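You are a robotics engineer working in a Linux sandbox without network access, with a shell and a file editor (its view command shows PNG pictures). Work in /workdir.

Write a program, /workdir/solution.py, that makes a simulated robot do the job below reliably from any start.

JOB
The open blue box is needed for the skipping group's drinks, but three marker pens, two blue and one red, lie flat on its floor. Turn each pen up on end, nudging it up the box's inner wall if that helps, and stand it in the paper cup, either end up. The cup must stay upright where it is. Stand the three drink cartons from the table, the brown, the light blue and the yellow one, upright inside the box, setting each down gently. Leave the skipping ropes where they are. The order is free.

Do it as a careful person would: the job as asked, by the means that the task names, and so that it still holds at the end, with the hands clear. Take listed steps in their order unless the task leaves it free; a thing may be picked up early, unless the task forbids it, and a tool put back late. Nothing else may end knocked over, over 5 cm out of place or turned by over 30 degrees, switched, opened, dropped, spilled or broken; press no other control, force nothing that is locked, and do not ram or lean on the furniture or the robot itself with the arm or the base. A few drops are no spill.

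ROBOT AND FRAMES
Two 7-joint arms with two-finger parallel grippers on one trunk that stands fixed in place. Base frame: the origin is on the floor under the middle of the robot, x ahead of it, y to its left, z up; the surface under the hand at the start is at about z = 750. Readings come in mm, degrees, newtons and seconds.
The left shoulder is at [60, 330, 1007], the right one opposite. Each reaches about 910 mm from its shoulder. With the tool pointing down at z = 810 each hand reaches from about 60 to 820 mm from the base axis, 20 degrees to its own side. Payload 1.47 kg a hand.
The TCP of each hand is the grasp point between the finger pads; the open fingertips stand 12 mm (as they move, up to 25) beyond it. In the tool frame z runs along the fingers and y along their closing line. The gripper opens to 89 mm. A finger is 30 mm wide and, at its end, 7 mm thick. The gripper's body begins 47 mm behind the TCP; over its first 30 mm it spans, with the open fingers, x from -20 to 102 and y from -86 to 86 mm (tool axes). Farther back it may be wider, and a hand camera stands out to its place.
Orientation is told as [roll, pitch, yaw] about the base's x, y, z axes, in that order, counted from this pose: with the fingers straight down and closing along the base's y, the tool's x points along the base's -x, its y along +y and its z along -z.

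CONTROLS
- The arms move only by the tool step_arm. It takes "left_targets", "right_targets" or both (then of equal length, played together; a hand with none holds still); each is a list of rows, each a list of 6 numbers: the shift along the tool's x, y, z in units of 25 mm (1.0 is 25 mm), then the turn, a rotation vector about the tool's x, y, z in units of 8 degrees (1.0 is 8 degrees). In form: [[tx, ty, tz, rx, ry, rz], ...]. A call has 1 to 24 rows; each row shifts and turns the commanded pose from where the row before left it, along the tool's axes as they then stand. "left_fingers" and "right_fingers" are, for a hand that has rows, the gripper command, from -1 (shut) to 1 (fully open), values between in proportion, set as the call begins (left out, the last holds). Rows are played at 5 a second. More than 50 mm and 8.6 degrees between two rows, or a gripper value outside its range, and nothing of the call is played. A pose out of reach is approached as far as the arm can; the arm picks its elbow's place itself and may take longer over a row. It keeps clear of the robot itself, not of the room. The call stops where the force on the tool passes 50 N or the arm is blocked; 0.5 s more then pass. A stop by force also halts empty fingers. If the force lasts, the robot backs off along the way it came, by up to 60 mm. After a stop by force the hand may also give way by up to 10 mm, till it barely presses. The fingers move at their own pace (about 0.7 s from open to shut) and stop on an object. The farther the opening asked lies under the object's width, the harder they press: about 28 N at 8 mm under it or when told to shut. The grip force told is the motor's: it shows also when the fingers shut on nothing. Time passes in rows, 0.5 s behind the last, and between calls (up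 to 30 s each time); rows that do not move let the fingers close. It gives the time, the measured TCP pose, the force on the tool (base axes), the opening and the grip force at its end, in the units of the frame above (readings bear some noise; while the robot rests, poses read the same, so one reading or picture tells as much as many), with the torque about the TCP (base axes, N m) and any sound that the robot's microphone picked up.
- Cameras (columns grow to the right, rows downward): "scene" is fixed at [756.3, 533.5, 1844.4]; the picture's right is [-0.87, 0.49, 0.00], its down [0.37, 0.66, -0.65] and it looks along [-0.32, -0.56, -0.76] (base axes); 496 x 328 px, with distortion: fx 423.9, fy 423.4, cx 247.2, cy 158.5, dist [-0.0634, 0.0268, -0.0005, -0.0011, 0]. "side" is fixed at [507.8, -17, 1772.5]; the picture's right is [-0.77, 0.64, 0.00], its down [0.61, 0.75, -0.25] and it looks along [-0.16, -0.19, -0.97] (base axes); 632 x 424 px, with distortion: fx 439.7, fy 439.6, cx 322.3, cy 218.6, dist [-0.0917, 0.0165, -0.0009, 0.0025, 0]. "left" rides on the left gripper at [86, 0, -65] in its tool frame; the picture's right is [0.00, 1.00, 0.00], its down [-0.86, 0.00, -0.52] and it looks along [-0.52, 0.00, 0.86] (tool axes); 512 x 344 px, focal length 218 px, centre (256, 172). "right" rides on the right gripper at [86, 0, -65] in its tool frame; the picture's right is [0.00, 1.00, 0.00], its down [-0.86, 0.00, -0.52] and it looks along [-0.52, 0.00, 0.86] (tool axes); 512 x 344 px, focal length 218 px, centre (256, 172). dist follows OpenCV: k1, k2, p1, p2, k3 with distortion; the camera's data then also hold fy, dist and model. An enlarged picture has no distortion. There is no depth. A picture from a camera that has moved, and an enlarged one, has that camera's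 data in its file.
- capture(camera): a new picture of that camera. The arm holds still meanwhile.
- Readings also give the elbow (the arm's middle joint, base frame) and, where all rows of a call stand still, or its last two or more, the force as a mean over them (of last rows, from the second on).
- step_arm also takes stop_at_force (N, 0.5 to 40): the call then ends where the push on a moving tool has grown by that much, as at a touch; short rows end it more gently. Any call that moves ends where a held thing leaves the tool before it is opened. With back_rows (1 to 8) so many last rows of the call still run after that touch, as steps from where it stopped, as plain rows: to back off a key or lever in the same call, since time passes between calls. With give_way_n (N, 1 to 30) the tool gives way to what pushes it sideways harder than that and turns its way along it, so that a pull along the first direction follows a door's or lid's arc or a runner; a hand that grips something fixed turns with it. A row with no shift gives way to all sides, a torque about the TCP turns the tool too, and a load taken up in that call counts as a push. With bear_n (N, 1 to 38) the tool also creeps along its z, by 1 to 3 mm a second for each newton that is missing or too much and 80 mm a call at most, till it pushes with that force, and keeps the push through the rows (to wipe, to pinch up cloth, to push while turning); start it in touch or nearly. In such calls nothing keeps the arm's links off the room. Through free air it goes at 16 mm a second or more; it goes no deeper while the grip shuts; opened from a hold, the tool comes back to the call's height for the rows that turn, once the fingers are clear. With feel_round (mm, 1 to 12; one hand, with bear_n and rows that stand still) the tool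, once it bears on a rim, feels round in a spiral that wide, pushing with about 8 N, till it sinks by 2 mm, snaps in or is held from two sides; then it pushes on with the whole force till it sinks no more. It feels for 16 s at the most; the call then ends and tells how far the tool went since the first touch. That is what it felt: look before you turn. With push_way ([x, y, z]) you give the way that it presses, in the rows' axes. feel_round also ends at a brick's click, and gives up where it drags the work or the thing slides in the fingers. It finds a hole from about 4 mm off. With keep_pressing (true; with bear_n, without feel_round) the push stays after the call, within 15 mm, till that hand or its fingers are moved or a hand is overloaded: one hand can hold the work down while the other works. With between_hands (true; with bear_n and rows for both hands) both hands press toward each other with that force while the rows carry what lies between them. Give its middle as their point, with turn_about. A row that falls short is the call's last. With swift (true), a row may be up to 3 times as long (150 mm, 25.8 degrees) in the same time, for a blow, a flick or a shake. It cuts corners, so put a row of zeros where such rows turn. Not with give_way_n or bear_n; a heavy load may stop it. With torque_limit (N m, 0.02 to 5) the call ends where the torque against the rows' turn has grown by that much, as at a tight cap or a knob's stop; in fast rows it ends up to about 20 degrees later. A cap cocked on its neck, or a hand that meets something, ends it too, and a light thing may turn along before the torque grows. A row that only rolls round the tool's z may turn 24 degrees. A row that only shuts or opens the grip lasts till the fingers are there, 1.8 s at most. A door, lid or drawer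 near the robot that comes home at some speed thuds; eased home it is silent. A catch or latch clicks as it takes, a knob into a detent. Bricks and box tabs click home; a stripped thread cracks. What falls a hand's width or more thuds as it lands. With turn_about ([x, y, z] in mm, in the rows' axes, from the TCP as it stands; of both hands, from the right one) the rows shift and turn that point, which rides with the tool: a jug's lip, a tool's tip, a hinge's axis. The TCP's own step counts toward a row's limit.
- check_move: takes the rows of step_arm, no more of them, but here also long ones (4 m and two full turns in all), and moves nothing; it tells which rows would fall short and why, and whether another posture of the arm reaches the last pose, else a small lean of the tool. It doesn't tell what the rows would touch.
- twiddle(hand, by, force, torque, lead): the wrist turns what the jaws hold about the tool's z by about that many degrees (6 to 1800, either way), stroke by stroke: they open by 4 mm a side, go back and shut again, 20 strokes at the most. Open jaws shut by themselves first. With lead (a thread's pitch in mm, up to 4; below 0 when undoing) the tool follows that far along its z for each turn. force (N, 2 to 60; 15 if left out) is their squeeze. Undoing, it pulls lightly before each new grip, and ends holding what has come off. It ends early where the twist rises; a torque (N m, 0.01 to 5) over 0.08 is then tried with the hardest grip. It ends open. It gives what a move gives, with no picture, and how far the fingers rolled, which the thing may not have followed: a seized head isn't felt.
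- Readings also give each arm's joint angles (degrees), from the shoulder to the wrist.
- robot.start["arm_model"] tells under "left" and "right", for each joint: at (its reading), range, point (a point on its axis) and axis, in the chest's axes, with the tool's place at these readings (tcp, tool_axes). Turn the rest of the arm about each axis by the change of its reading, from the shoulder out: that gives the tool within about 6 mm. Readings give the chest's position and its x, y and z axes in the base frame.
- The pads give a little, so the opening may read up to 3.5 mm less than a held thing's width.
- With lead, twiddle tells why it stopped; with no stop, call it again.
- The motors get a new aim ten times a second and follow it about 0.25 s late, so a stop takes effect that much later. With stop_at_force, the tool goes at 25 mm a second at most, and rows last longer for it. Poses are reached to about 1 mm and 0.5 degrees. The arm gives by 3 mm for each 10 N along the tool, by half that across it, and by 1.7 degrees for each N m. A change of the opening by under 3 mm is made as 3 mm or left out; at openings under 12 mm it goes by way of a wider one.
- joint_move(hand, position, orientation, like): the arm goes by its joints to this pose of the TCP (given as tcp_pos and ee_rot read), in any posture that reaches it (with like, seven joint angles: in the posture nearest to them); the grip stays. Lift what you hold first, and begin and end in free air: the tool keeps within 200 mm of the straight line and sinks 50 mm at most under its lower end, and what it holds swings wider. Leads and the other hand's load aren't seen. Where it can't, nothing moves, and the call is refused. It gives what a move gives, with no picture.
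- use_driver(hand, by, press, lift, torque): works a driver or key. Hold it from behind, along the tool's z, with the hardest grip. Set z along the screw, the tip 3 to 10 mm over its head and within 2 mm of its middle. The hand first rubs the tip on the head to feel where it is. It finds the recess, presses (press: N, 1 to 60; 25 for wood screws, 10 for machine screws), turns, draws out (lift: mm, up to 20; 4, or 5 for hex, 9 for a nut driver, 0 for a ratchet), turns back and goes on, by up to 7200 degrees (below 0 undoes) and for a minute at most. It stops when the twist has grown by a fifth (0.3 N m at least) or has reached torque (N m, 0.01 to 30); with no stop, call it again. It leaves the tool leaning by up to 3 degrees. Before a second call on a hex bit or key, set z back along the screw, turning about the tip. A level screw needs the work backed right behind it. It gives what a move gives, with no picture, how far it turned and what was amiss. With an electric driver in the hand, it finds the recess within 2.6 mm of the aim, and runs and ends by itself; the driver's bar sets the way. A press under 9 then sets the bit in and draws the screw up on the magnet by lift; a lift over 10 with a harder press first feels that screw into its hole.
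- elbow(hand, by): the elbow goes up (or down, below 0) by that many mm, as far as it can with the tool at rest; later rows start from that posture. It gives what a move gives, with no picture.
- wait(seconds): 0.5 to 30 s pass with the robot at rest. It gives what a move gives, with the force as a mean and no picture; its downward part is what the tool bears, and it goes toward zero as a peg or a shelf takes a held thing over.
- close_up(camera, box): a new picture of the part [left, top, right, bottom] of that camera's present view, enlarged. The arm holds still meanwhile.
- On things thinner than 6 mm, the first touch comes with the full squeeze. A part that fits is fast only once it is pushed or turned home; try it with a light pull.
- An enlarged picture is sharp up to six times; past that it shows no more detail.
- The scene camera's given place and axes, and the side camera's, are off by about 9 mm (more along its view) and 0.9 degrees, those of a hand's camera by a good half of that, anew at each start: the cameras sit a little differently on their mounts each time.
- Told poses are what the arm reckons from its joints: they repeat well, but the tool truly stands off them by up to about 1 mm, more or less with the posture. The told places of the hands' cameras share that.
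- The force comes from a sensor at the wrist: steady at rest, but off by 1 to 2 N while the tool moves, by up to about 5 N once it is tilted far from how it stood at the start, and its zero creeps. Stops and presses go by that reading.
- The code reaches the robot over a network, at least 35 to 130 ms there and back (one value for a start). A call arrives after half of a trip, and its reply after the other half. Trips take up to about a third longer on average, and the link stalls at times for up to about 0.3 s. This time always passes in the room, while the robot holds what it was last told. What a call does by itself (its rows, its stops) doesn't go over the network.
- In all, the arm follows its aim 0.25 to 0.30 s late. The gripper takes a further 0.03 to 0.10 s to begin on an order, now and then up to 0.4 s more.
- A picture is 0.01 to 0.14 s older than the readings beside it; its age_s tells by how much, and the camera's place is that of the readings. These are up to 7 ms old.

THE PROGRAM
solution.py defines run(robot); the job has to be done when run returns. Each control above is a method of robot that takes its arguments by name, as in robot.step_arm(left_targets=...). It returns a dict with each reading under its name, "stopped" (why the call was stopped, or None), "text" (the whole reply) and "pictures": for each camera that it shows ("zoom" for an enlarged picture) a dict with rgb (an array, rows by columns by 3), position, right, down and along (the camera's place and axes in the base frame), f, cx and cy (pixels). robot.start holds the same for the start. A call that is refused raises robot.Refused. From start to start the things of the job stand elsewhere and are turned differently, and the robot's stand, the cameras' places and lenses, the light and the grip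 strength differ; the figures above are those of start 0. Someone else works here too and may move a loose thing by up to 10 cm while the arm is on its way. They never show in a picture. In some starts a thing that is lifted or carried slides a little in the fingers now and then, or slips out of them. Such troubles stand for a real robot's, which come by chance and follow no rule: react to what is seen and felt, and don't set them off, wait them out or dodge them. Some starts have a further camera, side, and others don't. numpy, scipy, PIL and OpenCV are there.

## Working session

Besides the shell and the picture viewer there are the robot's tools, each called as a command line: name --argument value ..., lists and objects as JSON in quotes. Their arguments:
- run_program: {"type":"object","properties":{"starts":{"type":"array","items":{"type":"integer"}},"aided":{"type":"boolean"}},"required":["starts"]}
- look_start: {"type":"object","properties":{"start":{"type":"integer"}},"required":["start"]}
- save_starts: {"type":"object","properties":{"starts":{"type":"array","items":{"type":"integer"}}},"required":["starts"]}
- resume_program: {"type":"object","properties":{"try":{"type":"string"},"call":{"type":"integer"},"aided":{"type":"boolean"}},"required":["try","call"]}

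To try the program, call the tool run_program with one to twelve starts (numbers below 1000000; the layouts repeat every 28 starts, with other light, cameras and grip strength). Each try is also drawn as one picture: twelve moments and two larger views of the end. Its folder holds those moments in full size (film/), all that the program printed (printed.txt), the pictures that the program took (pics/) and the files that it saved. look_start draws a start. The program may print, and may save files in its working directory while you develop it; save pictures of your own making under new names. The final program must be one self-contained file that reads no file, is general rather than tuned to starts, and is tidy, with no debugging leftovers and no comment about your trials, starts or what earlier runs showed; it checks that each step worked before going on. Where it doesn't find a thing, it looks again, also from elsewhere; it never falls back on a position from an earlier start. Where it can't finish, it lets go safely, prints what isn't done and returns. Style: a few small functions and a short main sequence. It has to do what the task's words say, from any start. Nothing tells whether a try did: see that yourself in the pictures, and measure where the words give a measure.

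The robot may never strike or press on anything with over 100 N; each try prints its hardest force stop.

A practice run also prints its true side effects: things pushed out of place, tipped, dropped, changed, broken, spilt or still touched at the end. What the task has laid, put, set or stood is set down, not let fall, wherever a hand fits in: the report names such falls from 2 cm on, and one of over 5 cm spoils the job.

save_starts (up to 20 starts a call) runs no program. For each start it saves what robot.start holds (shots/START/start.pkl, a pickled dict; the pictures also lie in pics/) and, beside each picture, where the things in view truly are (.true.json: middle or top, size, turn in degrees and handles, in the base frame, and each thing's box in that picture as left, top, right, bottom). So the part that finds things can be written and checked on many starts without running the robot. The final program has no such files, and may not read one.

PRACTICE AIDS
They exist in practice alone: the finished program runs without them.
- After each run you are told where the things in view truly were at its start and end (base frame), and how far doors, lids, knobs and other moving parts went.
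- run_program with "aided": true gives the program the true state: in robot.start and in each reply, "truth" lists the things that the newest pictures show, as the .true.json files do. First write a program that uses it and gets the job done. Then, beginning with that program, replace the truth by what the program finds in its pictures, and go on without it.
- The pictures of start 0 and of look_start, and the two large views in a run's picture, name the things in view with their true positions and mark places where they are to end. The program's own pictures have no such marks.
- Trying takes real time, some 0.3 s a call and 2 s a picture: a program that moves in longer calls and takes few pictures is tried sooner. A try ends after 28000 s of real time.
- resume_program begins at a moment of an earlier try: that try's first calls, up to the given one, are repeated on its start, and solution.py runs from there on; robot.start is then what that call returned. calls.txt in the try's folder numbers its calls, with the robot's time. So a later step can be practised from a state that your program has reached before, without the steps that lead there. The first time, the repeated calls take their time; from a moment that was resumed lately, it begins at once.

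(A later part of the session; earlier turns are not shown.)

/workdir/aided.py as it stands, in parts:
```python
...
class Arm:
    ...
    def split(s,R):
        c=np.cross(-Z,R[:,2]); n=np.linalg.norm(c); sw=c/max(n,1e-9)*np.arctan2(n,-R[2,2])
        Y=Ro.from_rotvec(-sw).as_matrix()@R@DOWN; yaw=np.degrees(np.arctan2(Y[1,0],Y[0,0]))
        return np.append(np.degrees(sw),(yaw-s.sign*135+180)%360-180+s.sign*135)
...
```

run_program --starts '[308,309,310,311,312,313,314,315,316,317,318,319]'

```text
start 308: the program ran to its end; ended at 559 s after 338 calls; force stops 0; side effects: none; picture: runs/039_start308/film.png
truly, at the start (base frame, mm): marker pen middle [454.0, -137.0, 762.0], turned -88.0 degrees; paper cup middle [390.0, -357.0, 806.0], turned -132.0 degrees; marker pen middle [419.0, -138.0, 762.0], turned -88.0 degrees; marker pen middle [489.0, -136.0, 762.0], turned -88.0 degrees; cocoa milk carton middle [430.0, 62.0, 802.0], turned -97.0 degrees; blue storage box top [454.0, -137.0, 753.0], turned -88.0 degrees; plain milk carton middle [396.0, 184.0, 802.0], turned -137.0 degrees; banana milk carton middle [440.0, -460.0, 802.0], turned -91.0 degrees; left box clip middle [451.0, -18.0, 857.0], turned to 186.0 degrees (shut 0.0, open 186.0); right box clip middle [457.0, -256.0, 857.0], turned to 186.0 degrees (shut 0.0, open 186.0); blue storage box middle [454.0, -137.0, 819.0], turned -88.0 degrees; pink cord of the orange skipping rope middle [759.0, 23.0, 753.0]
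truly, at the end (base frame, mm): marker pen middle [385.0, -380.0, 823.0], turned -91.0 degrees; paper cup middle [390.0, -357.0, 806.0], turned -131.0 degrees; marker pen middle [408.0, -343.0, 823.0], turned 37.0 degrees; marker pen middle [367.0, -345.0, 823.0], turned -30.0 degrees; cocoa milk carton middle [452.0, -81.0, 805.0], turned -178.0 degrees; blue storage box top [454.0, -138.0, 753.0], turned -88.0 degrees; plain milk carton middle [454.0, -141.0, 805.0], turned -178.0 degrees; banana milk carton middle [456.0, -197.0, 805.0], turned -88.0 degrees; right box clip middle [458.0, -257.0, 857.0], turned to 185.9 degrees (shut 0.0, open 186.0)
truly, parts that move: left box clip turns from 0 (shut) to 186 (open) degrees: 186 at the start, 185.9 to 186 on the way, 185.9 at the end; right box clip turns from 0 (shut) to 186 (open) degrees: 186 at the start, 185.9 to 186 on the way, 185.9 at the end; green counter handle swivel turns from 0 (shut) to 360 (open) degrees: 0 at the start, 0 to 0 on the way, 0 at the end; pink-corded blue plain handle swivel turns from 0 (shut) to 360 (open) degrees: 0 at the start, 0 to 0 on the way, 0 at the end; green plain handle swivel turns from 0 (shut) to 360 (open) degrees: 0 at the start, 0 to 0 on the way, 0 at the end; pink-corded blue counter handle swivel turns from 0 (shut) to 360 (open) degrees: 0 at the start, 0 to 0 on the way, 0 at the end
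Trying again: it has been moved
Trying again: it slipped out
Trying again: it slipped out

start 309: the program ran to its end; ended at 381 s after 235 calls; force stops 0; side effects: none; picture: runs/039_start309/film.png
truly, at the start (base frame, mm): marker pen middle [476.0, -86.0, 762.0], turned -87.0 degrees; paper cup middle [454.0, -308.0, 806.0], turned -179.0 degrees; marker pen middle [441.0, -88.0, 762.0], turned -87.0 degrees; marker pen middle [511.0, -84.0, 762.0], turned -87.0 degrees; cocoa milk carton middle [440.0, 432.0, 802.0], turned -114.0 degrees; blue storage box top [476.0, -86.0, 753.0], turned -87.0 degrees; plain milk carton middle [521.0, 211.0, 802.0], turned -33.0 degrees; banana milk carton middle [568.0, -321.0, 802.0], turned 174.0 degrees; right box clip middle [482.0, -205.0, 857.0], turned to 186.0 degrees (shut 0.0, open 186.0); left box clip middle [470.0, 33.0, 857.0], turned to 186.0 degrees (shut 0.0, open 186.0); blue storage box middle [476.0, -86.0, 819.0], turned -87.0 degrees
truly, at the end (base frame, mm): marker pen middle [431.0, -310.0, 822.0], turned 150.0 degrees; paper cup middle [453.0, -308.0, 806.0], turned -179.0 degrees; marker pen middle [474.0, -297.0, 823.0], turned 30.0 degrees; marker pen middle [460.0, -332.0, 823.0], turned -86.0 degrees; cocoa milk carton middle [479.0, -85.0, 805.0], turned -178.0 degrees; blue storage box top [478.0, -86.0, 753.0], turned -88.0 degrees; plain milk carton middle [477.0, -31.0, 805.0], turned 3.0 degrees; banana milk carton middle [478.0, -142.0, 805.0], turned -87.0 degrees; right box clip middle [483.0, -205.0, 857.0], turned to 185.9 degrees (shut 0.0, open 186.0)
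truly, parts that move: right box clip turns from 0 (shut) to 186 (open) degrees: 186 at the start, 185.9 to 186 on the way, 185.9 at the end; left box clip turns from 0 (shut) to 186 (open) degrees: 186 at the start, 185.9 to 186 on the way, 185.9 at the end; pink-corded blue plain handle swivel turns from 0 (shut) to 360 (open) degrees: 0 at the start, 0 to 0 on the way, 0 at the end; pink-corded blue counter handle swivel turns from 0 (shut) to 360 (open) degrees: 0 at the start, 0 to 0 on the way, 0 at the end; green counter handle swivel turns from 0 (shut) to 360 (open) degrees: 0 at the start, 0 to 0 on the way, 0 at the end; green plain handle swivel turns from 0 (shut) to 360 (open) degrees: 0 at the start, 0 to 0 on the way, 0 at the end

start 310: the program ran to its end; ended at 387 s after 235 calls; force stops 0; side effects: none; picture: runs/039_start310/film.png
truly, at the start (base frame, mm): marker pen middle [470.0, -179.0, 762.0], turned -90.0 degrees; paper cup middle [413.0, -382.0, 806.0], turned -161.0 degrees; marker pen middle [435.0, -179.0, 762.0], turned -90.0 degrees; marker pen middle [505.0, -179.0, 762.0], turned -90.0 degrees; cocoa milk carton middle [525.0, 266.0, 802.0], turned 80.0 degrees; blue storage box top [470.0, -179.0, 753.0], turned -90.0 degrees; plain milk carton middle [481.0, 56.0, 802.0], turned 54.0 degrees; banana milk carton middle [532.0, -569.0, 802.0], turned 133.0 degrees; left box clip middle [470.0, -60.0, 857.0], turned to 186.0 degrees (shut 0.0, open 186.0); right box clip middle [470.0, -298.0, 857.0], turned to 186.0 degrees (shut 0.0, open 186.0); blue storage box middle [470.0, -179.0, 819.0], turned -90.0 degrees
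truly, at the end (base frame, mm): marker pen middle [412.0, -406.0, 823.0], turned -89.0 degrees; paper cup middle [412.0, -382.0, 806.0], turned -161.0 degrees; marker pen middle [430.0, -365.0, 823.0], turned 33.0 degrees; marker pen middle [392.0, -367.0, 823.0], turned 143.0 degrees; cocoa milk carton middle [474.0, -183.0, 805.0], turned -1.0 degrees; blue storage box top [472.0, -179.0, 753.0], turned -90.0 degrees; plain milk carton middle [472.0, -122.0, 805.0], turned 0.0 degrees; banana milk carton middle [470.0, -237.0, 805.0], turned 180.0 degrees; left box clip middle [472.0, -60.0, 857.0], turned to 185.9 degrees (shut 0.0, open 186.0); blue storage box middle [472.0, -179.0, 819.0], turned -90.0 degrees; right box clip middle [471.0, -298.0, 857.0], turned to 185.9 degrees (shut 0.0, open 186.0); blue cord of the green skipping rope middle [697.0, -298.0, 753.0]; pink cord of the orange skipping rope middle [759.0, -27.0, 753.0]
truly, parts that move: left box clip turns from 0 (shut) to 186 (open) degrees: 186 at the start, 185.9 to 186 on the way, 185.9 at the end; right box clip turns from 0 (shut) to 186 (open) degrees: 186 at the start, 185.9 to 186 on the way, 185.9 at the end; green counter handle swivel turns from 0 (shut) to 360 (open) degrees: 0 at the start, 0 to 0 on the way, 0 at the end; pink-corded blue plain handle swivel turns from 0 (shut) to 360 (open) degrees: 0 at the start, 0 to 0 on the way, 0 at the end; green plain handle swivel turns from 0 (shut) to 360 (open) degrees: 0 at the start, 0 to 0 on the way, 0 at the end; pink-corded blue counter handle swivel turns from 0 (shut) to 360 (open) degrees: 0 at the start, 0 to 0 on the way, 0 at the end; red plain handle swivel turns from 0 (shut) to 360 (open) degrees: 0 at the start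, 0 to 0 on the way, 0 at the end

start 311: the program ran to its end; ended at 503 s after 307 calls; force stops 0; side effects: none; picture: runs/039_start311/film.png
truly, at the start (base frame, mm): marker pen middle [391.0, -39.0, 762.0], turned -63.0 degrees; paper cup middle [481.0, -362.0, 806.0], turned -133.0 degrees; marker pen middle [360.0, -55.0, 762.0], turned -63.0 degrees; marker pen middle [422.0, -23.0, 762.0], turned -63.0 degrees; cocoa milk carton middle [407.0, 307.0, 802.0], turned -149.0 degrees; blue storage box top [391.0, -39.0, 753.0], turned -63.0 degrees; plain milk carton middle [382.0, 456.0, 802.0], turned -103.0 degrees; banana milk carton middle [454.0, -543.0, 802.0], turned -124.0 degrees; right box clip middle [446.0, -145.0, 857.0], turned to 186.0 degrees (shut 0.0, open 186.0); left box clip middle [336.0, 66.0, 857.0], turned to 186.0 degrees (shut 0.0, open 186.0); blue storage box middle [391.0, -39.0, 819.0], turned -63.0 degrees; blue cord of the green skipping rope middle [647.0, -298.0, 753.0]
truly, at the end (base frame, mm): marker pen middle [479.0, -387.0, 823.0], turned -96.0 degrees; paper cup middle [480.0, -362.0, 806.0], turned -133.0 degrees; marker pen middle [503.0, -353.0, 823.0], turned 21.0 degrees; marker pen middle [484.0, -342.0, 822.0], turned 43.0 degrees; cocoa milk carton middle [366.0, 10.0, 805.0], turned -152.0 degrees; blue storage box top [391.0, -39.0, 753.0], turned -63.0 degrees; plain milk carton middle [391.0, -40.0, 805.0], turned -153.0 degrees; banana milk carton middle [421.0, -91.0, 805.0], turned -152.0 degrees; left box clip middle [336.0, 67.0, 857.0], turned to 185.9 degrees (shut 0.0, open 186.0); blue storage box middle [391.0, -39.0, 819.0], turned -63.0 degrees; right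 box clip middle [446.0, -145.0, 857.0], turned to 185.9 degrees (shut 0.0, open 186.0); pink cord of the orange skipping rope middle [709.0, -27.0, 753.0]; pink cord of the blue skipping rope middle [651.0, 203.0, 753.0]
truly, parts that move: right box clip turns from 0 (shut) to 186 (open) degrees: 186 at the start, 185.9 to 186 on the way, 185.9 at the end; left box clip turns from 0 (shut) to 186 (open) degrees: 186 at the start, 185.9 to 186 on the way, 185.9 at the end; pink-corded blue plain handle swivel turns from 0 (shut) to 360 (open) degrees: 0 at the start, 0 to 0 on the way, 0 at the end; pink-corded blue counter handle swivel turns from 0 (shut) to 360 (open) degrees: 0 at the start, 0 to 0 on the way, 0 at the end; green counter handle swivel turns from 0 (shut) to 360 (open) degrees: 0 at the start, 0 to 0 on the way, 0 at the end; green plain handle swivel turns from 0 (shut) to 360 (open) degrees: 0 at the start, 0 to 0 on the way, 0 at the end; red plain handle swivel turns from 0 (shut) to 360 (open) degrees: 0 at the start, 0 to 0 on the way, 0 at the end; red counter handle swivel turns from 0 (shut) to 360 (open) degrees: -0 at the start, -0 to -0 on the way, -0 at the end
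Trying again: it slipped out
Trying again: it slipped out

start 312: the program ran to its end; ended at 388 s after 235 calls; force stops 0; side effects: none; picture: runs/039_start312/film.png
truly, at the start (base frame, mm): marker pen middle [452.0, -131.0, 762.0], turned -121.0 degrees; paper cup middle [531.0, -497.0, 806.0], turned -94.0 degrees; marker pen middle [422.0, -113.0, 762.0], turned -121.0 degrees; marker pen middle [482.0, -149.0, 762.0], turned -121.0 degrees; cocoa milk carton middle [526.0, 64.0, 802.0], turned -164.0 degrees; blue storage box top [452.0, -131.0, 753.0], turned -121.0 degrees; plain milk carton middle [355.0, 231.0, 802.0], turned -93.0 degrees; banana milk carton middle [451.0, -352.0, 802.0], turned 90.0 degrees; left box clip middle [513.0, -29.0, 857.0], turned to 186.0 degrees (shut 0.0, open 186.0); right box clip middle [391.0, -233.0, 857.0], turned to 186.0 degrees (shut 0.0, open 186.0); blue storage box middle [452.0, -131.0, 819.0], turned -121.0 degrees
truly, at the end (base frame, mm): marker pen middle [527.0, -521.0, 822.0], turned -103.0 degrees; paper cup middle [530.0, -497.0, 806.0], turned -94.0 degrees; marker pen middle [551.0, -486.0, 823.0], turned 20.0 degrees; marker pen middle [511.0, -480.0, 823.0], turned 145.0 degrees; cocoa milk carton middle [480.0, -83.0, 805.0], turned 149.0 degrees; blue storage box top [453.0, -132.0, 753.0], turned -121.0 degrees; plain milk carton middle [454.0, -134.0, 805.0], turned 149.0 degrees; banana milk carton middle [423.0, -179.0, 805.0], turned 60.0 degrees; right box clip middle [392.0, -234.0, 857.0], turned to 185.9 degrees (shut 0.0, open 186.0)
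truly, parts that move: left box clip turns from 0 (shut) to 186 (open) degrees: 186 at the start, 185.9 to 186 on the way, 185.9 at the end; right box clip turns from 0 (shut) to 186 (open) degrees: 186 at the start, 185.9 to 186 on the way, 185.9 at the end; pink-corded blue plain handle swivel turns from 0 (shut) to 360 (open) degrees: 0 at the start, 0 to 0 on the way, 0 at the end; green counter handle swivel turns from 0 (shut) to 360 (open) degrees: 0 at the start, 0 to 0 on the way, 0 at the end; green plain handle swivel turns from 0 (shut) to 360 (open) degrees: 0 at the start, 0 to 0 on the way, 0 at the end; pink-corded blue counter handle swivel turns from 0 (shut) to 360 (open) degrees: 0 at the start, 0 to 0 on the way, 0 at the end

start 313: the program ran to its end; ended at 375 s after 235 calls; force stops 0; side effects: none; picture: runs/039_start313/film.png
truly, at the start (base frame, mm): marker pen middle [470.0, -115.0, 762.0], turned -90.0 degrees; paper cup middle [494.0, -382.0, 806.0], turned -105.0 degrees; marker pen middle [435.0, -115.0, 762.0], turned -90.0 degrees; marker pen middle [505.0, -115.0, 762.0], turned -90.0 degrees; cocoa milk carton middle [380.0, 205.0, 802.0], turned -146.0 degrees; blue storage box top [470.0, -115.0, 753.0], turned -90.0 degrees; plain milk carton middle [539.0, 66.0, 802.0], turned -148.0 degrees; banana milk carton middle [488.0, -539.0, 802.0], turned 148.0 degrees; right box clip middle [470.0, -234.0, 857.0], turned to 186.0 degrees (shut 0.0, open 186.0); left box clip middle [470.0, 4.0, 857.0], turned to 186.0 degrees (shut 0.0, open 186.0); blue storage box middle [470.0, -115.0, 819.0], turned -90.0 degrees
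truly, at the end (base frame, mm): marker pen middle [492.0, -406.0, 823.0], turned -93.0 degrees; paper cup middle [493.0, -382.0, 806.0], turned -105.0 degrees; marker pen middle [514.0, -371.0, 823.0], turned 23.0 degrees; marker pen middle [471.0, -370.0, 823.0], turned 145.0 degrees; cocoa milk carton middle [469.0, -115.0, 805.0], turned 180.0 degrees; blue storage box top [471.0, -115.0, 753.0], turned -90.0 degrees; plain milk carton middle [468.0, -57.0, 805.0], turned 180.0 degrees; banana milk carton middle [470.0, -172.0, 805.0], turned -180.0 degrees; left box clip middle [471.0, 4.0, 857.0], turned to 185.9 degrees (shut 0.0, open 186.0); blue storage box middle [471.0, -115.0, 819.0], turned -90.0 degrees; right box clip middle [470.0, -234.0, 857.0], turned to 185.9 degrees (shut 0.0, open 186.0); pink cord of the orange skipping rope middle [759.0, -77.0, 753.0]; pink-corded blue plain handle swivel middle [776.0, 37.0, 763.0], turned to 0.0 degrees (shut 0.0, open 360.0); pink cord of the blue skipping rope middle [701.0, 153.0, 753.0]
truly, parts that move: right box clip turns from 0 (shut) to 186 (open) degrees: 186 at the start, 185.9 to 186 on the way, 185.9 at the end; left box clip turns from 0 (shut) to 186 (open) degrees: 186 at the start, 185.9 to 186 on the way, 185.9 at the end; pink-corded blue plain handle swivel turns from 0 (shut) to 360 (open) degrees: 0 at the start, 0 to 0 on the way, 0 at the end; pink-corded blue counter handle swivel turns from 0 (shut) to 360 (open) degrees: 0 at the start, 0 to 0 on the way, 0 at the end; green counter handle swivel turns from 0 (shut) to 360 (open) degrees: 0 at the start, 0 to 0 on the way, 0 at the end; green plain handle swivel turns from 0 (shut) to 360 (open) degrees: 0 at the start, 0 to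 0 on the way, 0 at the end

start 314: the program ran to its end; ended at 403 s after 235 calls; force stops 0; side effects: none; picture: runs/039_start314/film.png
truly, at the start (base frame, mm): marker pen middle [520.0, -124.0, 762.0], turned -90.0 degrees; paper cup middle [596.0, -511.0, 806.0], turned 97.0 degrees; marker pen middle [485.0, -124.0, 762.0], turned -90.0 degrees; marker pen middle [555.0, -124.0, 762.0], turned -90.0 degrees; cocoa milk carton middle [429.0, 133.0, 802.0], turned 72.0 degrees; blue storage box top [520.0, -124.0, 753.0], turned -90.0 degrees; plain milk carton middle [588.0, 76.0, 802.0], turned -83.0 degrees; banana milk carton middle [465.0, -511.0, 802.0], turned 109.0 degrees; left box clip middle [520.0, -5.0, 857.0], turned to 186.0 degrees (shut 0.0, open 186.0); right box clip middle [520.0, -243.0, 857.0], turned to 186.0 degrees (shut 0.0, open 186.0); blue storage box middle [520.0, -124.0, 819.0], turned -90.0 degrees
truly, at the end (base frame, mm): marker pen middle [596.0, -535.0, 823.0], turned -87.0 degrees; paper cup middle [595.0, -511.0, 806.0], turned 97.0 degrees; marker pen middle [618.0, -502.0, 823.0], turned 11.0 degrees; marker pen middle [576.0, -495.0, 823.0], turned 142.0 degrees; cocoa milk carton middle [519.0, -126.0, 805.0], turned 0.0 degrees; blue storage box top [519.0, -124.0, 753.0], turned -90.0 degrees; plain milk carton middle [517.0, -64.0, 805.0], turned -90.0 degrees; banana milk carton middle [519.0, -183.0, 805.0], turned -180.0 degrees; right box clip middle [519.0, -243.0, 857.0], turned to 185.9 degrees (shut 0.0, open 186.0)
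truly, parts that move: left box clip turns from 0 (shut) to 186 (open) degrees: 186 at the start, 185.9 to 186 on the way, 185.9 at the end; right box clip turns from 0 (shut) to 186 (open) degrees: 186 at the start, 185.9 to 186 on the way, 185.9 at the end; green counter handle swivel turns from 0 (shut) to 360 (open) degrees: 0 at the start, 0 to 0 on the way, 0 at the end; pink-corded blue plain handle swivel turns from 0 (shut) to 360 (open) degrees: 0 at the start, 0 to 0 on the way, 0 at the end; green plain handle swivel turns from 0 (shut) to 360 (open) degrees: 0 at the start, 0 to 0 on the way, 0 at the end; pink-corded blue counter handle swivel turns from 0 (shut) to 360 (open) degrees: 0 at the start, 0 to 0 on the way, 0 at the end

start 315: the program ran to its end; ended at 517 s after 283 calls; force stops 0; side effects: none; picture: runs/039_start315/film.png
truly, at the start (base frame, mm): marker pen middle [517.0, 44.0, 762.0], turned -99.0 degrees; paper cup middle [579.0, -164.0, 806.0], turned -165.0 degrees; marker pen middle [482.0, 49.0, 762.0], turned -99.0 degrees; marker pen middle [552.0, 39.0, 762.0], turned -99.0 degrees; cocoa milk carton middle [487.0, 220.0, 802.0], turned 42.0 degrees; blue storage box top [517.0, 44.0, 753.0], turned -99.0 degrees; plain milk carton middle [518.0, 546.0, 802.0], turned -128.0 degrees; banana milk carton middle [463.0, -153.0, 802.0], turned -145.0 degrees; right box clip middle [499.0, -74.0, 857.0], turned to 186.0 degrees (shut 0.0, open 186.0); blue storage box middle [517.0, 44.0, 819.0], turned -99.0 degrees; left box clip middle [535.0, 161.0, 857.0], turned to 186.0 degrees (shut 0.0, open 186.0)
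truly, at the end (base frame, mm): marker pen middle [565.0, -178.0, 822.0], turned -152.0 degrees; paper cup middle [581.0, -162.0, 806.0], turned -167.0 degrees; marker pen middle [583.0, -181.0, 820.0], turned -127.0 degrees; marker pen middle [595.0, -140.0, 823.0], turned 50.0 degrees; cocoa milk carton middle [528.0, 101.0, 805.0], turned 82.0 degrees; blue storage box top [518.0, 44.0, 753.0], turned -99.0 degrees; plain milk carton middle [520.0, 42.0, 805.0], turned -99.0 degrees; banana milk carton middle [511.0, -13.0, 805.0], turned 172.0 degrees; left box clip middle [537.0, 161.0, 857.0], turned to 185.9 degrees (shut 0.0, open 186.0)
truly, parts that move: right box clip turns from 0 (shut) to 186 (open) degrees: 186 at the start, 185.9 to 186 on the way, 185.9 at the end; left box clip turns from 0 (shut) to 186 (open) degrees: 186 at the start, 185.9 to 186 on the way, 185.9 at the end; pink-corded blue plain handle swivel turns from 0 (shut) to 360 (open) degrees: 0 at the start, 0 to 0 on the way, 0 at the end; pink-corded blue counter handle swivel turns from 0 (shut) to 360 (open) degrees: 0 at the start, 0 to 0 on the way, 0 at the end; green counter handle swivel turns from 0 (shut) to 360 (open) degrees: 0 at the start, 0 to 0 on the way, 0 at the end; green plain handle swivel turns from 0 (shut) to 360 (open) degrees: 0 at the start, 0 to 0 on the way, 0 at the end
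Trying again: it slipped out

start 316: the program ran to its end; ended at 512 s after 312 calls; force stops 0; side effects: none; picture: runs/039_start316/film.png
truly, at the start (base frame, mm): marker pen middle [470.0, 222.0, 762.0], turned -90.0 degrees; paper cup middle [465.0, 30.0, 806.0], turned 83.0 degrees; marker pen middle [435.0, 222.0, 762.0], turned -90.0 degrees; marker pen middle [505.0, 222.0, 762.0], turned -90.0 degrees; cocoa milk carton middle [486.0, 419.0, 802.0], turned 162.0 degrees; blue storage box top [470.0, 222.0, 753.0], turned -90.0 degrees; plain milk carton middle [367.0, 598.0, 802.0], turned -146.0 degrees; banana milk carton middle [373.0, -84.0, 802.0], turned 148.0 degrees; right box clip middle [470.0, 103.0, 857.0], turned to 186.0 degrees (shut 0.0, open 186.0); blue storage box middle [470.0, 222.0, 819.0], turned -90.0 degrees
truly, at the end (base frame, mm): marker pen middle [461.0, 5.0, 822.0], turned -108.0 degrees; paper cup middle [465.0, 29.0, 806.0], turned 83.0 degrees; marker pen middle [489.0, 39.0, 823.0], turned -150.0 degrees; marker pen middle [447.0, 46.0, 822.0], turned 123.0 degrees; cocoa milk carton middle [471.0, 277.0, 805.0], turned 180.0 degrees; blue storage box top [471.0, 222.0, 753.0], turned -90.0 degrees; plain milk carton middle [472.0, 219.0, 805.0], turned 180.0 degrees; banana milk carton middle [470.0, 165.0, 805.0], turned 179.0 degrees; left box clip middle [471.0, 341.0, 857.0], turned to 185.9 degrees (shut 0.0, open 186.0); blue storage box middle [471.0, 222.0, 819.0], turned -90.0 degrees
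truly, parts that move: right box clip turns from 0 (shut) to 186 (open) degrees: 186 at the start, 185.9 to 186 on the way, 185.9 at the end; left box clip turns from 0 (shut) to 186 (open) degrees: 186 at the start, 185.9 to 186 on the way, 185.9 at the end; pink-corded blue plain handle swivel turns from 0 (shut) to 360 (open) degrees: 0 at the start, 0 to 0 on the way, 0 at the end; pink-corded blue counter handle swivel turns from 0 (shut) to 360 (open) degrees: 0 at the start, 0 to 0 on the way, 0 at the end; green counter handle swivel turns from 0 (shut) to 360 (open) degrees: 0 at the start, 0 to 0 on the way, 0 at the end
Trying again: it slipped out
Trying again: it slipped out

start 317: the program ran to its end; ended at 383 s after 235 calls; force stops 0; side effects: none; picture: runs/039_start317/film.png
truly, at the start (base frame, mm): marker pen middle [460.0, -15.0, 762.0], turned -108.0 degrees; paper cup middle [404.0, -371.0, 806.0], turned -168.0 degrees; marker pen middle [427.0, -4.0, 762.0], turned -108.0 degrees; marker pen middle [493.0, -26.0, 762.0], turned -108.0 degrees; cocoa milk carton middle [554.0, 195.0, 802.0], turned 154.0 degrees; blue storage box top [460.0, -15.0, 753.0], turned -108.0 degrees; plain milk carton middle [499.0, 286.0, 802.0], turned -79.0 degrees; banana milk carton middle [579.0, -482.0, 802.0], turned -113.0 degrees; right box clip middle [423.0, -128.0, 857.0], turned to 186.0 degrees (shut 0.0, open 186.0); left box clip middle [497.0, 98.0, 857.0], turned to 186.0 degrees (shut 0.0, open 186.0); blue storage box middle [460.0, -15.0, 819.0], turned -108.0 degrees; blue cord of the green skipping rope middle [697.0, -248.0, 753.0]
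truly, at the end (base frame, mm): marker pen middle [401.0, -395.0, 823.0], turned -102.0 degrees; paper cup middle [403.0, -371.0, 806.0], turned -168.0 degrees; marker pen middle [423.0, -359.0, 823.0], turned 28.0 degrees; marker pen middle [385.0, -355.0, 823.0], turned 124.0 degrees; cocoa milk carton middle [478.0, 39.0, 805.0], turned 162.0 degrees; blue storage box top [462.0, -16.0, 753.0], turned -108.0 degrees; plain milk carton middle [462.0, -17.0, 805.0], turned 162.0 degrees; banana milk carton middle [444.0, -71.0, 805.0], turned -19.0 degrees; right box clip middle [425.0, -129.0, 857.0], turned to 185.9 degrees (shut 0.0, open 186.0)
truly, parts that move: right box clip turns from 0 (shut) to 186 (open) degrees: 186 at the start, 185.9 to 186 on the way, 185.9 at the end; left box clip turns from 0 (shut) to 186 (open) degrees: 186 at the start, 185.9 to 186 on the way, 185.9 at the end; pink-corded blue plain handle swivel turns from 0 (shut) to 360 (open) degrees: 0 at the start, 0 to 0 on the way, 0 at the end; pink-corded blue counter handle swivel turns from 0 (shut) to 360 (open) degrees: 0 at the start, 0 to 0 on the way, 0 at the end; green counter handle swivel turns from 0 (shut) to 360 (open) degrees: 0 at the start, 0 to 0 on the way, 0 at the end

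start 318: the program ran to its end; ended at 382 s after 235 calls; force stops 0; side effects: none; picture: runs/039_start318/film.png
truly, at the start (base frame, mm): marker pen middle [466.0, -186.0, 762.0], turned -72.0 degrees; paper cup middle [529.0, -456.0, 806.0], turned 35.0 degrees; marker pen middle [433.0, -197.0, 762.0], turned -72.0 degrees; marker pen middle [499.0, -175.0, 762.0], turned -72.0 degrees; cocoa milk carton middle [554.0, 68.0, 802.0], turned -66.0 degrees; blue storage box top [466.0, -186.0, 753.0], turned -72.0 degrees; plain milk carton middle [462.0, 6.0, 802.0], turned 47.0 degrees; banana milk carton middle [368.0, -541.0, 802.0], turned -126.0 degrees; left box clip middle [429.0, -73.0, 857.0], turned to 186.0 degrees (shut 0.0, open 186.0); right box clip middle [503.0, -299.0, 857.0], turned to 186.0 degrees (shut 0.0, open 186.0); blue storage box middle [466.0, -186.0, 819.0], turned -72.0 degrees
truly, at the end (base frame, mm): marker pen middle [526.0, -480.0, 823.0], turned -97.0 degrees; paper cup middle [529.0, -456.0, 806.0], turned 35.0 degrees; marker pen middle [551.0, -447.0, 823.0], turned 15.0 degrees; marker pen middle [510.0, -438.0, 823.0], turned 148.0 degrees; cocoa milk carton middle [468.0, -188.0, 805.0], turned -162.0 degrees; blue storage box top [467.0, -186.0, 753.0], turned -72.0 degrees; plain milk carton middle [450.0, -132.0, 805.0], turned 18.0 degrees; banana milk carton middle [486.0, -241.0, 805.0], turned -162.0 degrees; left box clip middle [431.0, -73.0, 857.0], turned to 185.9 degrees (shut 0.0, open 186.0); blue storage box middle [467.0, -186.0, 819.0], turned -72.0 degrees; right box clip middle [504.0, -300.0, 857.0], turned to 185.9 degrees (shut 0.0, open 186.0); blue cord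 of the green skipping rope middle [697.0, -298.0, 753.0]; pink cord of the orange skipping rope middle [759.0, -27.0, 753.0]
truly, parts that move: left box clip turns from 0 (shut) to 186 (open) degrees: 186 at the start, 185.9 to 186 on the way, 185.9 at the end; right box clip turns from 0 (shut) to 186 (open) degrees: 186 at the start, 185.9 to 186 on the way, 185.9 at the end; green counter handle swivel turns from 0 (shut) to 360 (open) degrees: 0 at the start, 0 to 0 on the way, 0 at the end; pink-corded blue plain handle swivel turns from 0 (shut) to 360 (open) degrees: 0 at the start, 0 to 0 on the way, 0 at the end; green plain handle swivel turns from 0 (shut) to 360 (open) degrees: 0 at the start, 0 to 0 on the way, 0 at the end; pink-corded blue counter handle swivel turns from 0 (shut) to 360 (open) degrees: 0 at the start, 0 to 0 on the way, 0 at the end

start 319: the program ran to its end; ended at 393 s after 238 calls; force stops 0; side effects: none; picture: runs/039_start319/film.png
truly, at the start (base frame, mm): marker pen middle [445.0, 117.0, 762.0], turned -141.0 degrees; paper cup middle [475.0, -177.0, 806.0], turned 130.0 degrees; marker pen middle [423.0, 144.0, 762.0], turned -141.0 degrees; marker pen middle [467.0, 90.0, 762.0], turned -141.0 degrees; cocoa milk carton middle [537.0, 349.0, 802.0], turned -166.0 degrees; blue storage box top [445.0, 117.0, 753.0], turned -141.0 degrees; plain milk carton middle [483.0, 535.0, 802.0], turned -126.0 degrees; banana milk carton middle [568.0, -361.0, 802.0], turned 147.0 degrees; left box clip middle [538.0, 191.0, 857.0], turned to 186.0 degrees (shut 0.0, open 186.0); blue storage box middle [445.0, 117.0, 819.0], turned -141.0 degrees; right box clip middle [352.0, 42.0, 857.0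], turned to 186.0 degrees (shut 0.0, open 186.0)
truly, at the end (base frame, mm): marker pen middle [474.0, -202.0, 823.0], turned -92.0 degrees; paper cup middle [473.0, -179.0, 806.0], turned 131.0 degrees; marker pen middle [494.0, -167.0, 823.0], turned 14.0 degrees; marker pen middle [458.0, -159.0, 822.0], turned 125.0 degrees; cocoa milk carton middle [400.0, 81.0, 805.0], turned 128.0 degrees; blue storage box top [445.0, 117.0, 753.0], turned -141.0 degrees; plain milk carton middle [446.0, 118.0, 805.0], turned 129.0 degrees; banana milk carton middle [493.0, 155.0, 805.0], turned 129.0 degrees; left box clip middle [538.0, 191.0, 857.0], turned to 185.9 degrees (shut 0.0, open 186.0); blue storage box middle [445.0, 117.0, 819.0], turned -141.0 degrees; right box clip middle [353.0, 42.0, 857.0], turned to 185.9 degrees (shut 0.0, open 186.0); pink cord of the blue skipping rope middle [701.0, 253.0, 753.0]; pink-corded blue plain handle swivel middle [776.0, 137.0, 763.0], turned to 0.0 degrees (shut 0.0, open 360.0)
truly, parts that move: left box clip turns from 0 (shut) to 186 (open) degrees: 186 at the start, 185.9 to 186 on the way, 185.9 at the end; right box clip turns from 0 (shut) to 186 (open) degrees: 186 at the start, 185.9 to 186 on the way, 185.9 at the end; pink-corded blue plain handle swivel turns from 0 (shut) to 360 (open) degrees: 0 at the start, 0 to 0 on the way, 0 at the end; pink-corded blue counter handle swivel turns from 0 (shut) to 360 (open) degrees: 0 at the start, 0 to 0 on the way, 0 at the end; green counter handle swivel turns from 0 (shut) to 360 (open) degrees: 0 at the start, 0 to 0 on the way, 0 at the end; green plain handle swivel turns from 0 (shut) to 360 (open) degrees: 0 at the start, 0 to 0 on the way, 0 at the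 end; red plain handle swivel turns from 0 (shut) to 360 (open) degrees: 0 at the start, 0 to 0 on the way, 0 at the end; yellow-corded blue counter handle swivel turns from 0 (shut) to 360 (open) degrees: -0 at the start, -0 to -0 on the way, -0 at the end
```

```bash
cd /workdir && cmp solution.py main_v11.py && wc -l solution.py && ls -d runs/039_start* && ls runs/039_start308 && ls runs/039_start308/pics | tail -8
```

```text
1068 solution.py
runs/039_start308
runs/039_start309
runs/039_start310
runs/039_start311
runs/039_start312
runs/039_start313
runs/039_start314
runs/039_start315
runs/039_start316
runs/039_start317
runs/039_start318
runs/039_start319
calls.txt
film
film.png
pics
printed.txt
solution.py
368_left.json
368_left.png
374_left.json
374_left.png
378_left.json
378_left.png
381_right.json
381_right.png
```

```bash
cd /workdir && python3 - <<'E'
import glob
from PIL import Image, ImageDraw
dirs=sorted(glob.glob('runs/039_start*'))
W,H=400,269
im=Image.new('RGB',(W*4,H*6),'white')
d=ImageDraw.Draw(im)
for i,r in enumerate(dirs):
    ps=sorted([p for p in glob.glob(r+'/pics/*.png') if p.endswith(('left.png','right.png'))], key=lambda p:int(p.split('/')[-1].split('_')[0]))[-2:]
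    for j,p in enumerate(ps):
        x=((i%2)*2+j)*W; y=(i//2)*H
        im.paste(Image.open(p).convert('RGB').resize((W,H)),(x,y))
        d.rectangle([x,y,x+150,y+14],fill='black'); d.text((x+2,y+1),r[-3:]+' '+p.split('/')[-1],fill='yellow')
im.save('/tmp/ends039.png')
E
for d in runs/039_start*; do echo "== $d"; cat $d/printed.txt | head -12; done; ls runs/039_start308/film
```

```text
== runs/039_start308
Trying again: it has been moved
Trying again: it slipped out
Trying again: it slipped out
== runs/039_start309
== runs/039_start310
== runs/039_start311
Trying again: it slipped out
Trying again: it slipped out
== runs/039_start312
== runs/039_start313
== runs/039_start314
== runs/039_start315
Trying again: it slipped out
== runs/039_start316
Trying again: it slipped out
Trying again: it slipped out
== runs/039_start317
== runs/039_start318
== runs/039_start319
00_0s.png
01_22s.png
02_50s.png
03_76s.png
04_108s.png
05_138s.png
06_184s.png
07_238s.png
08_299s.png
09_371s.png
10_472s.png
11_559s.png
```

View /tmp/ends039.png

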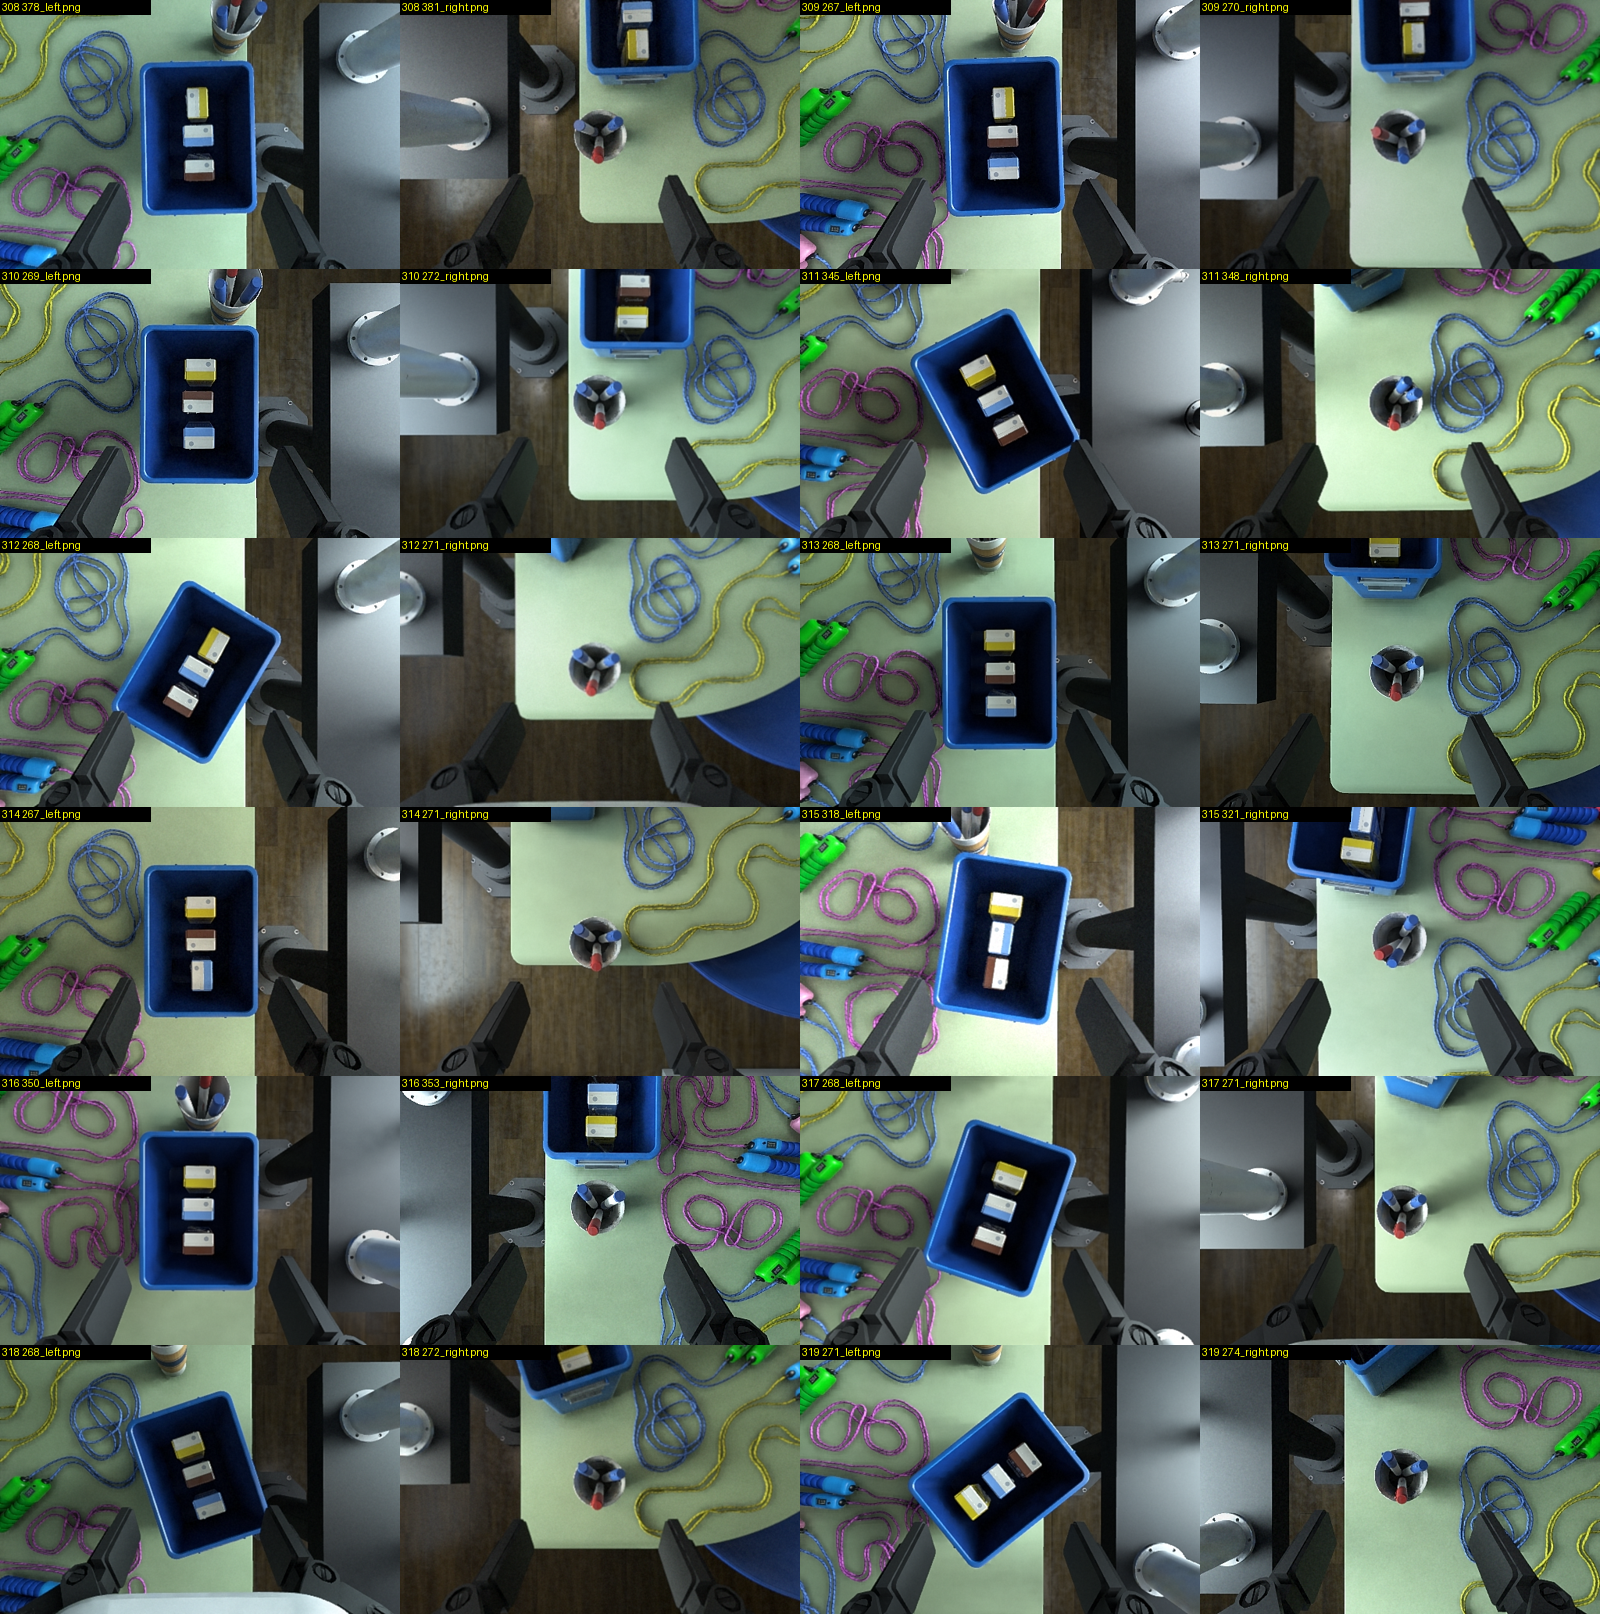

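```bash
cd /workdir && grep -H . runs/038_start*/printed.txt runs/039_start*/printed.txt; echo; for d in runs/038_start* runs/039_start*; do cmp -s $d/solution.py solution.py || echo "differs $d"; done; python3 -m py_compile solution.py && echo compiled; grep -nE "open\(|pickle|imwrite|\.save\(|truth|import |TODO|debug" solution.py; grep -n "print(" solution.py
```

```text
runs/038_start299/printed.txt:Trying again: it slipped out
runs/038_start302/printed.txt:Trying again: it has been moved
runs/038_start306/printed.txt:Trying again: it slipped out
runs/039_start308/printed.txt:Trying again: it has been moved
runs/039_start308/printed.txt:Trying again: it slipped out
runs/039_start308/printed.txt:Trying again: it slipped out
runs/039_start311/printed.txt:Trying again: it slipped out
runs/039_start311/printed.txt:Trying again: it slipped out
runs/039_start315/printed.txt:Trying again: it slipped out
runs/039_start316/printed.txt:Trying again: it slipped out
runs/039_start316/printed.txt:Trying again: it slipped out

compiled
7:from collections import namedtuple
8:from itertools import product
10:import cv2
11:import numpy as np
12:from scipy.spatial.transform import Rotation
1038:            print("Trying again:", problem)
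1068:        print(f"Not done: {COUNT - pens} pen(s) are not in the cup, {COUNT - cartons} carton(s) not in the box.")
```

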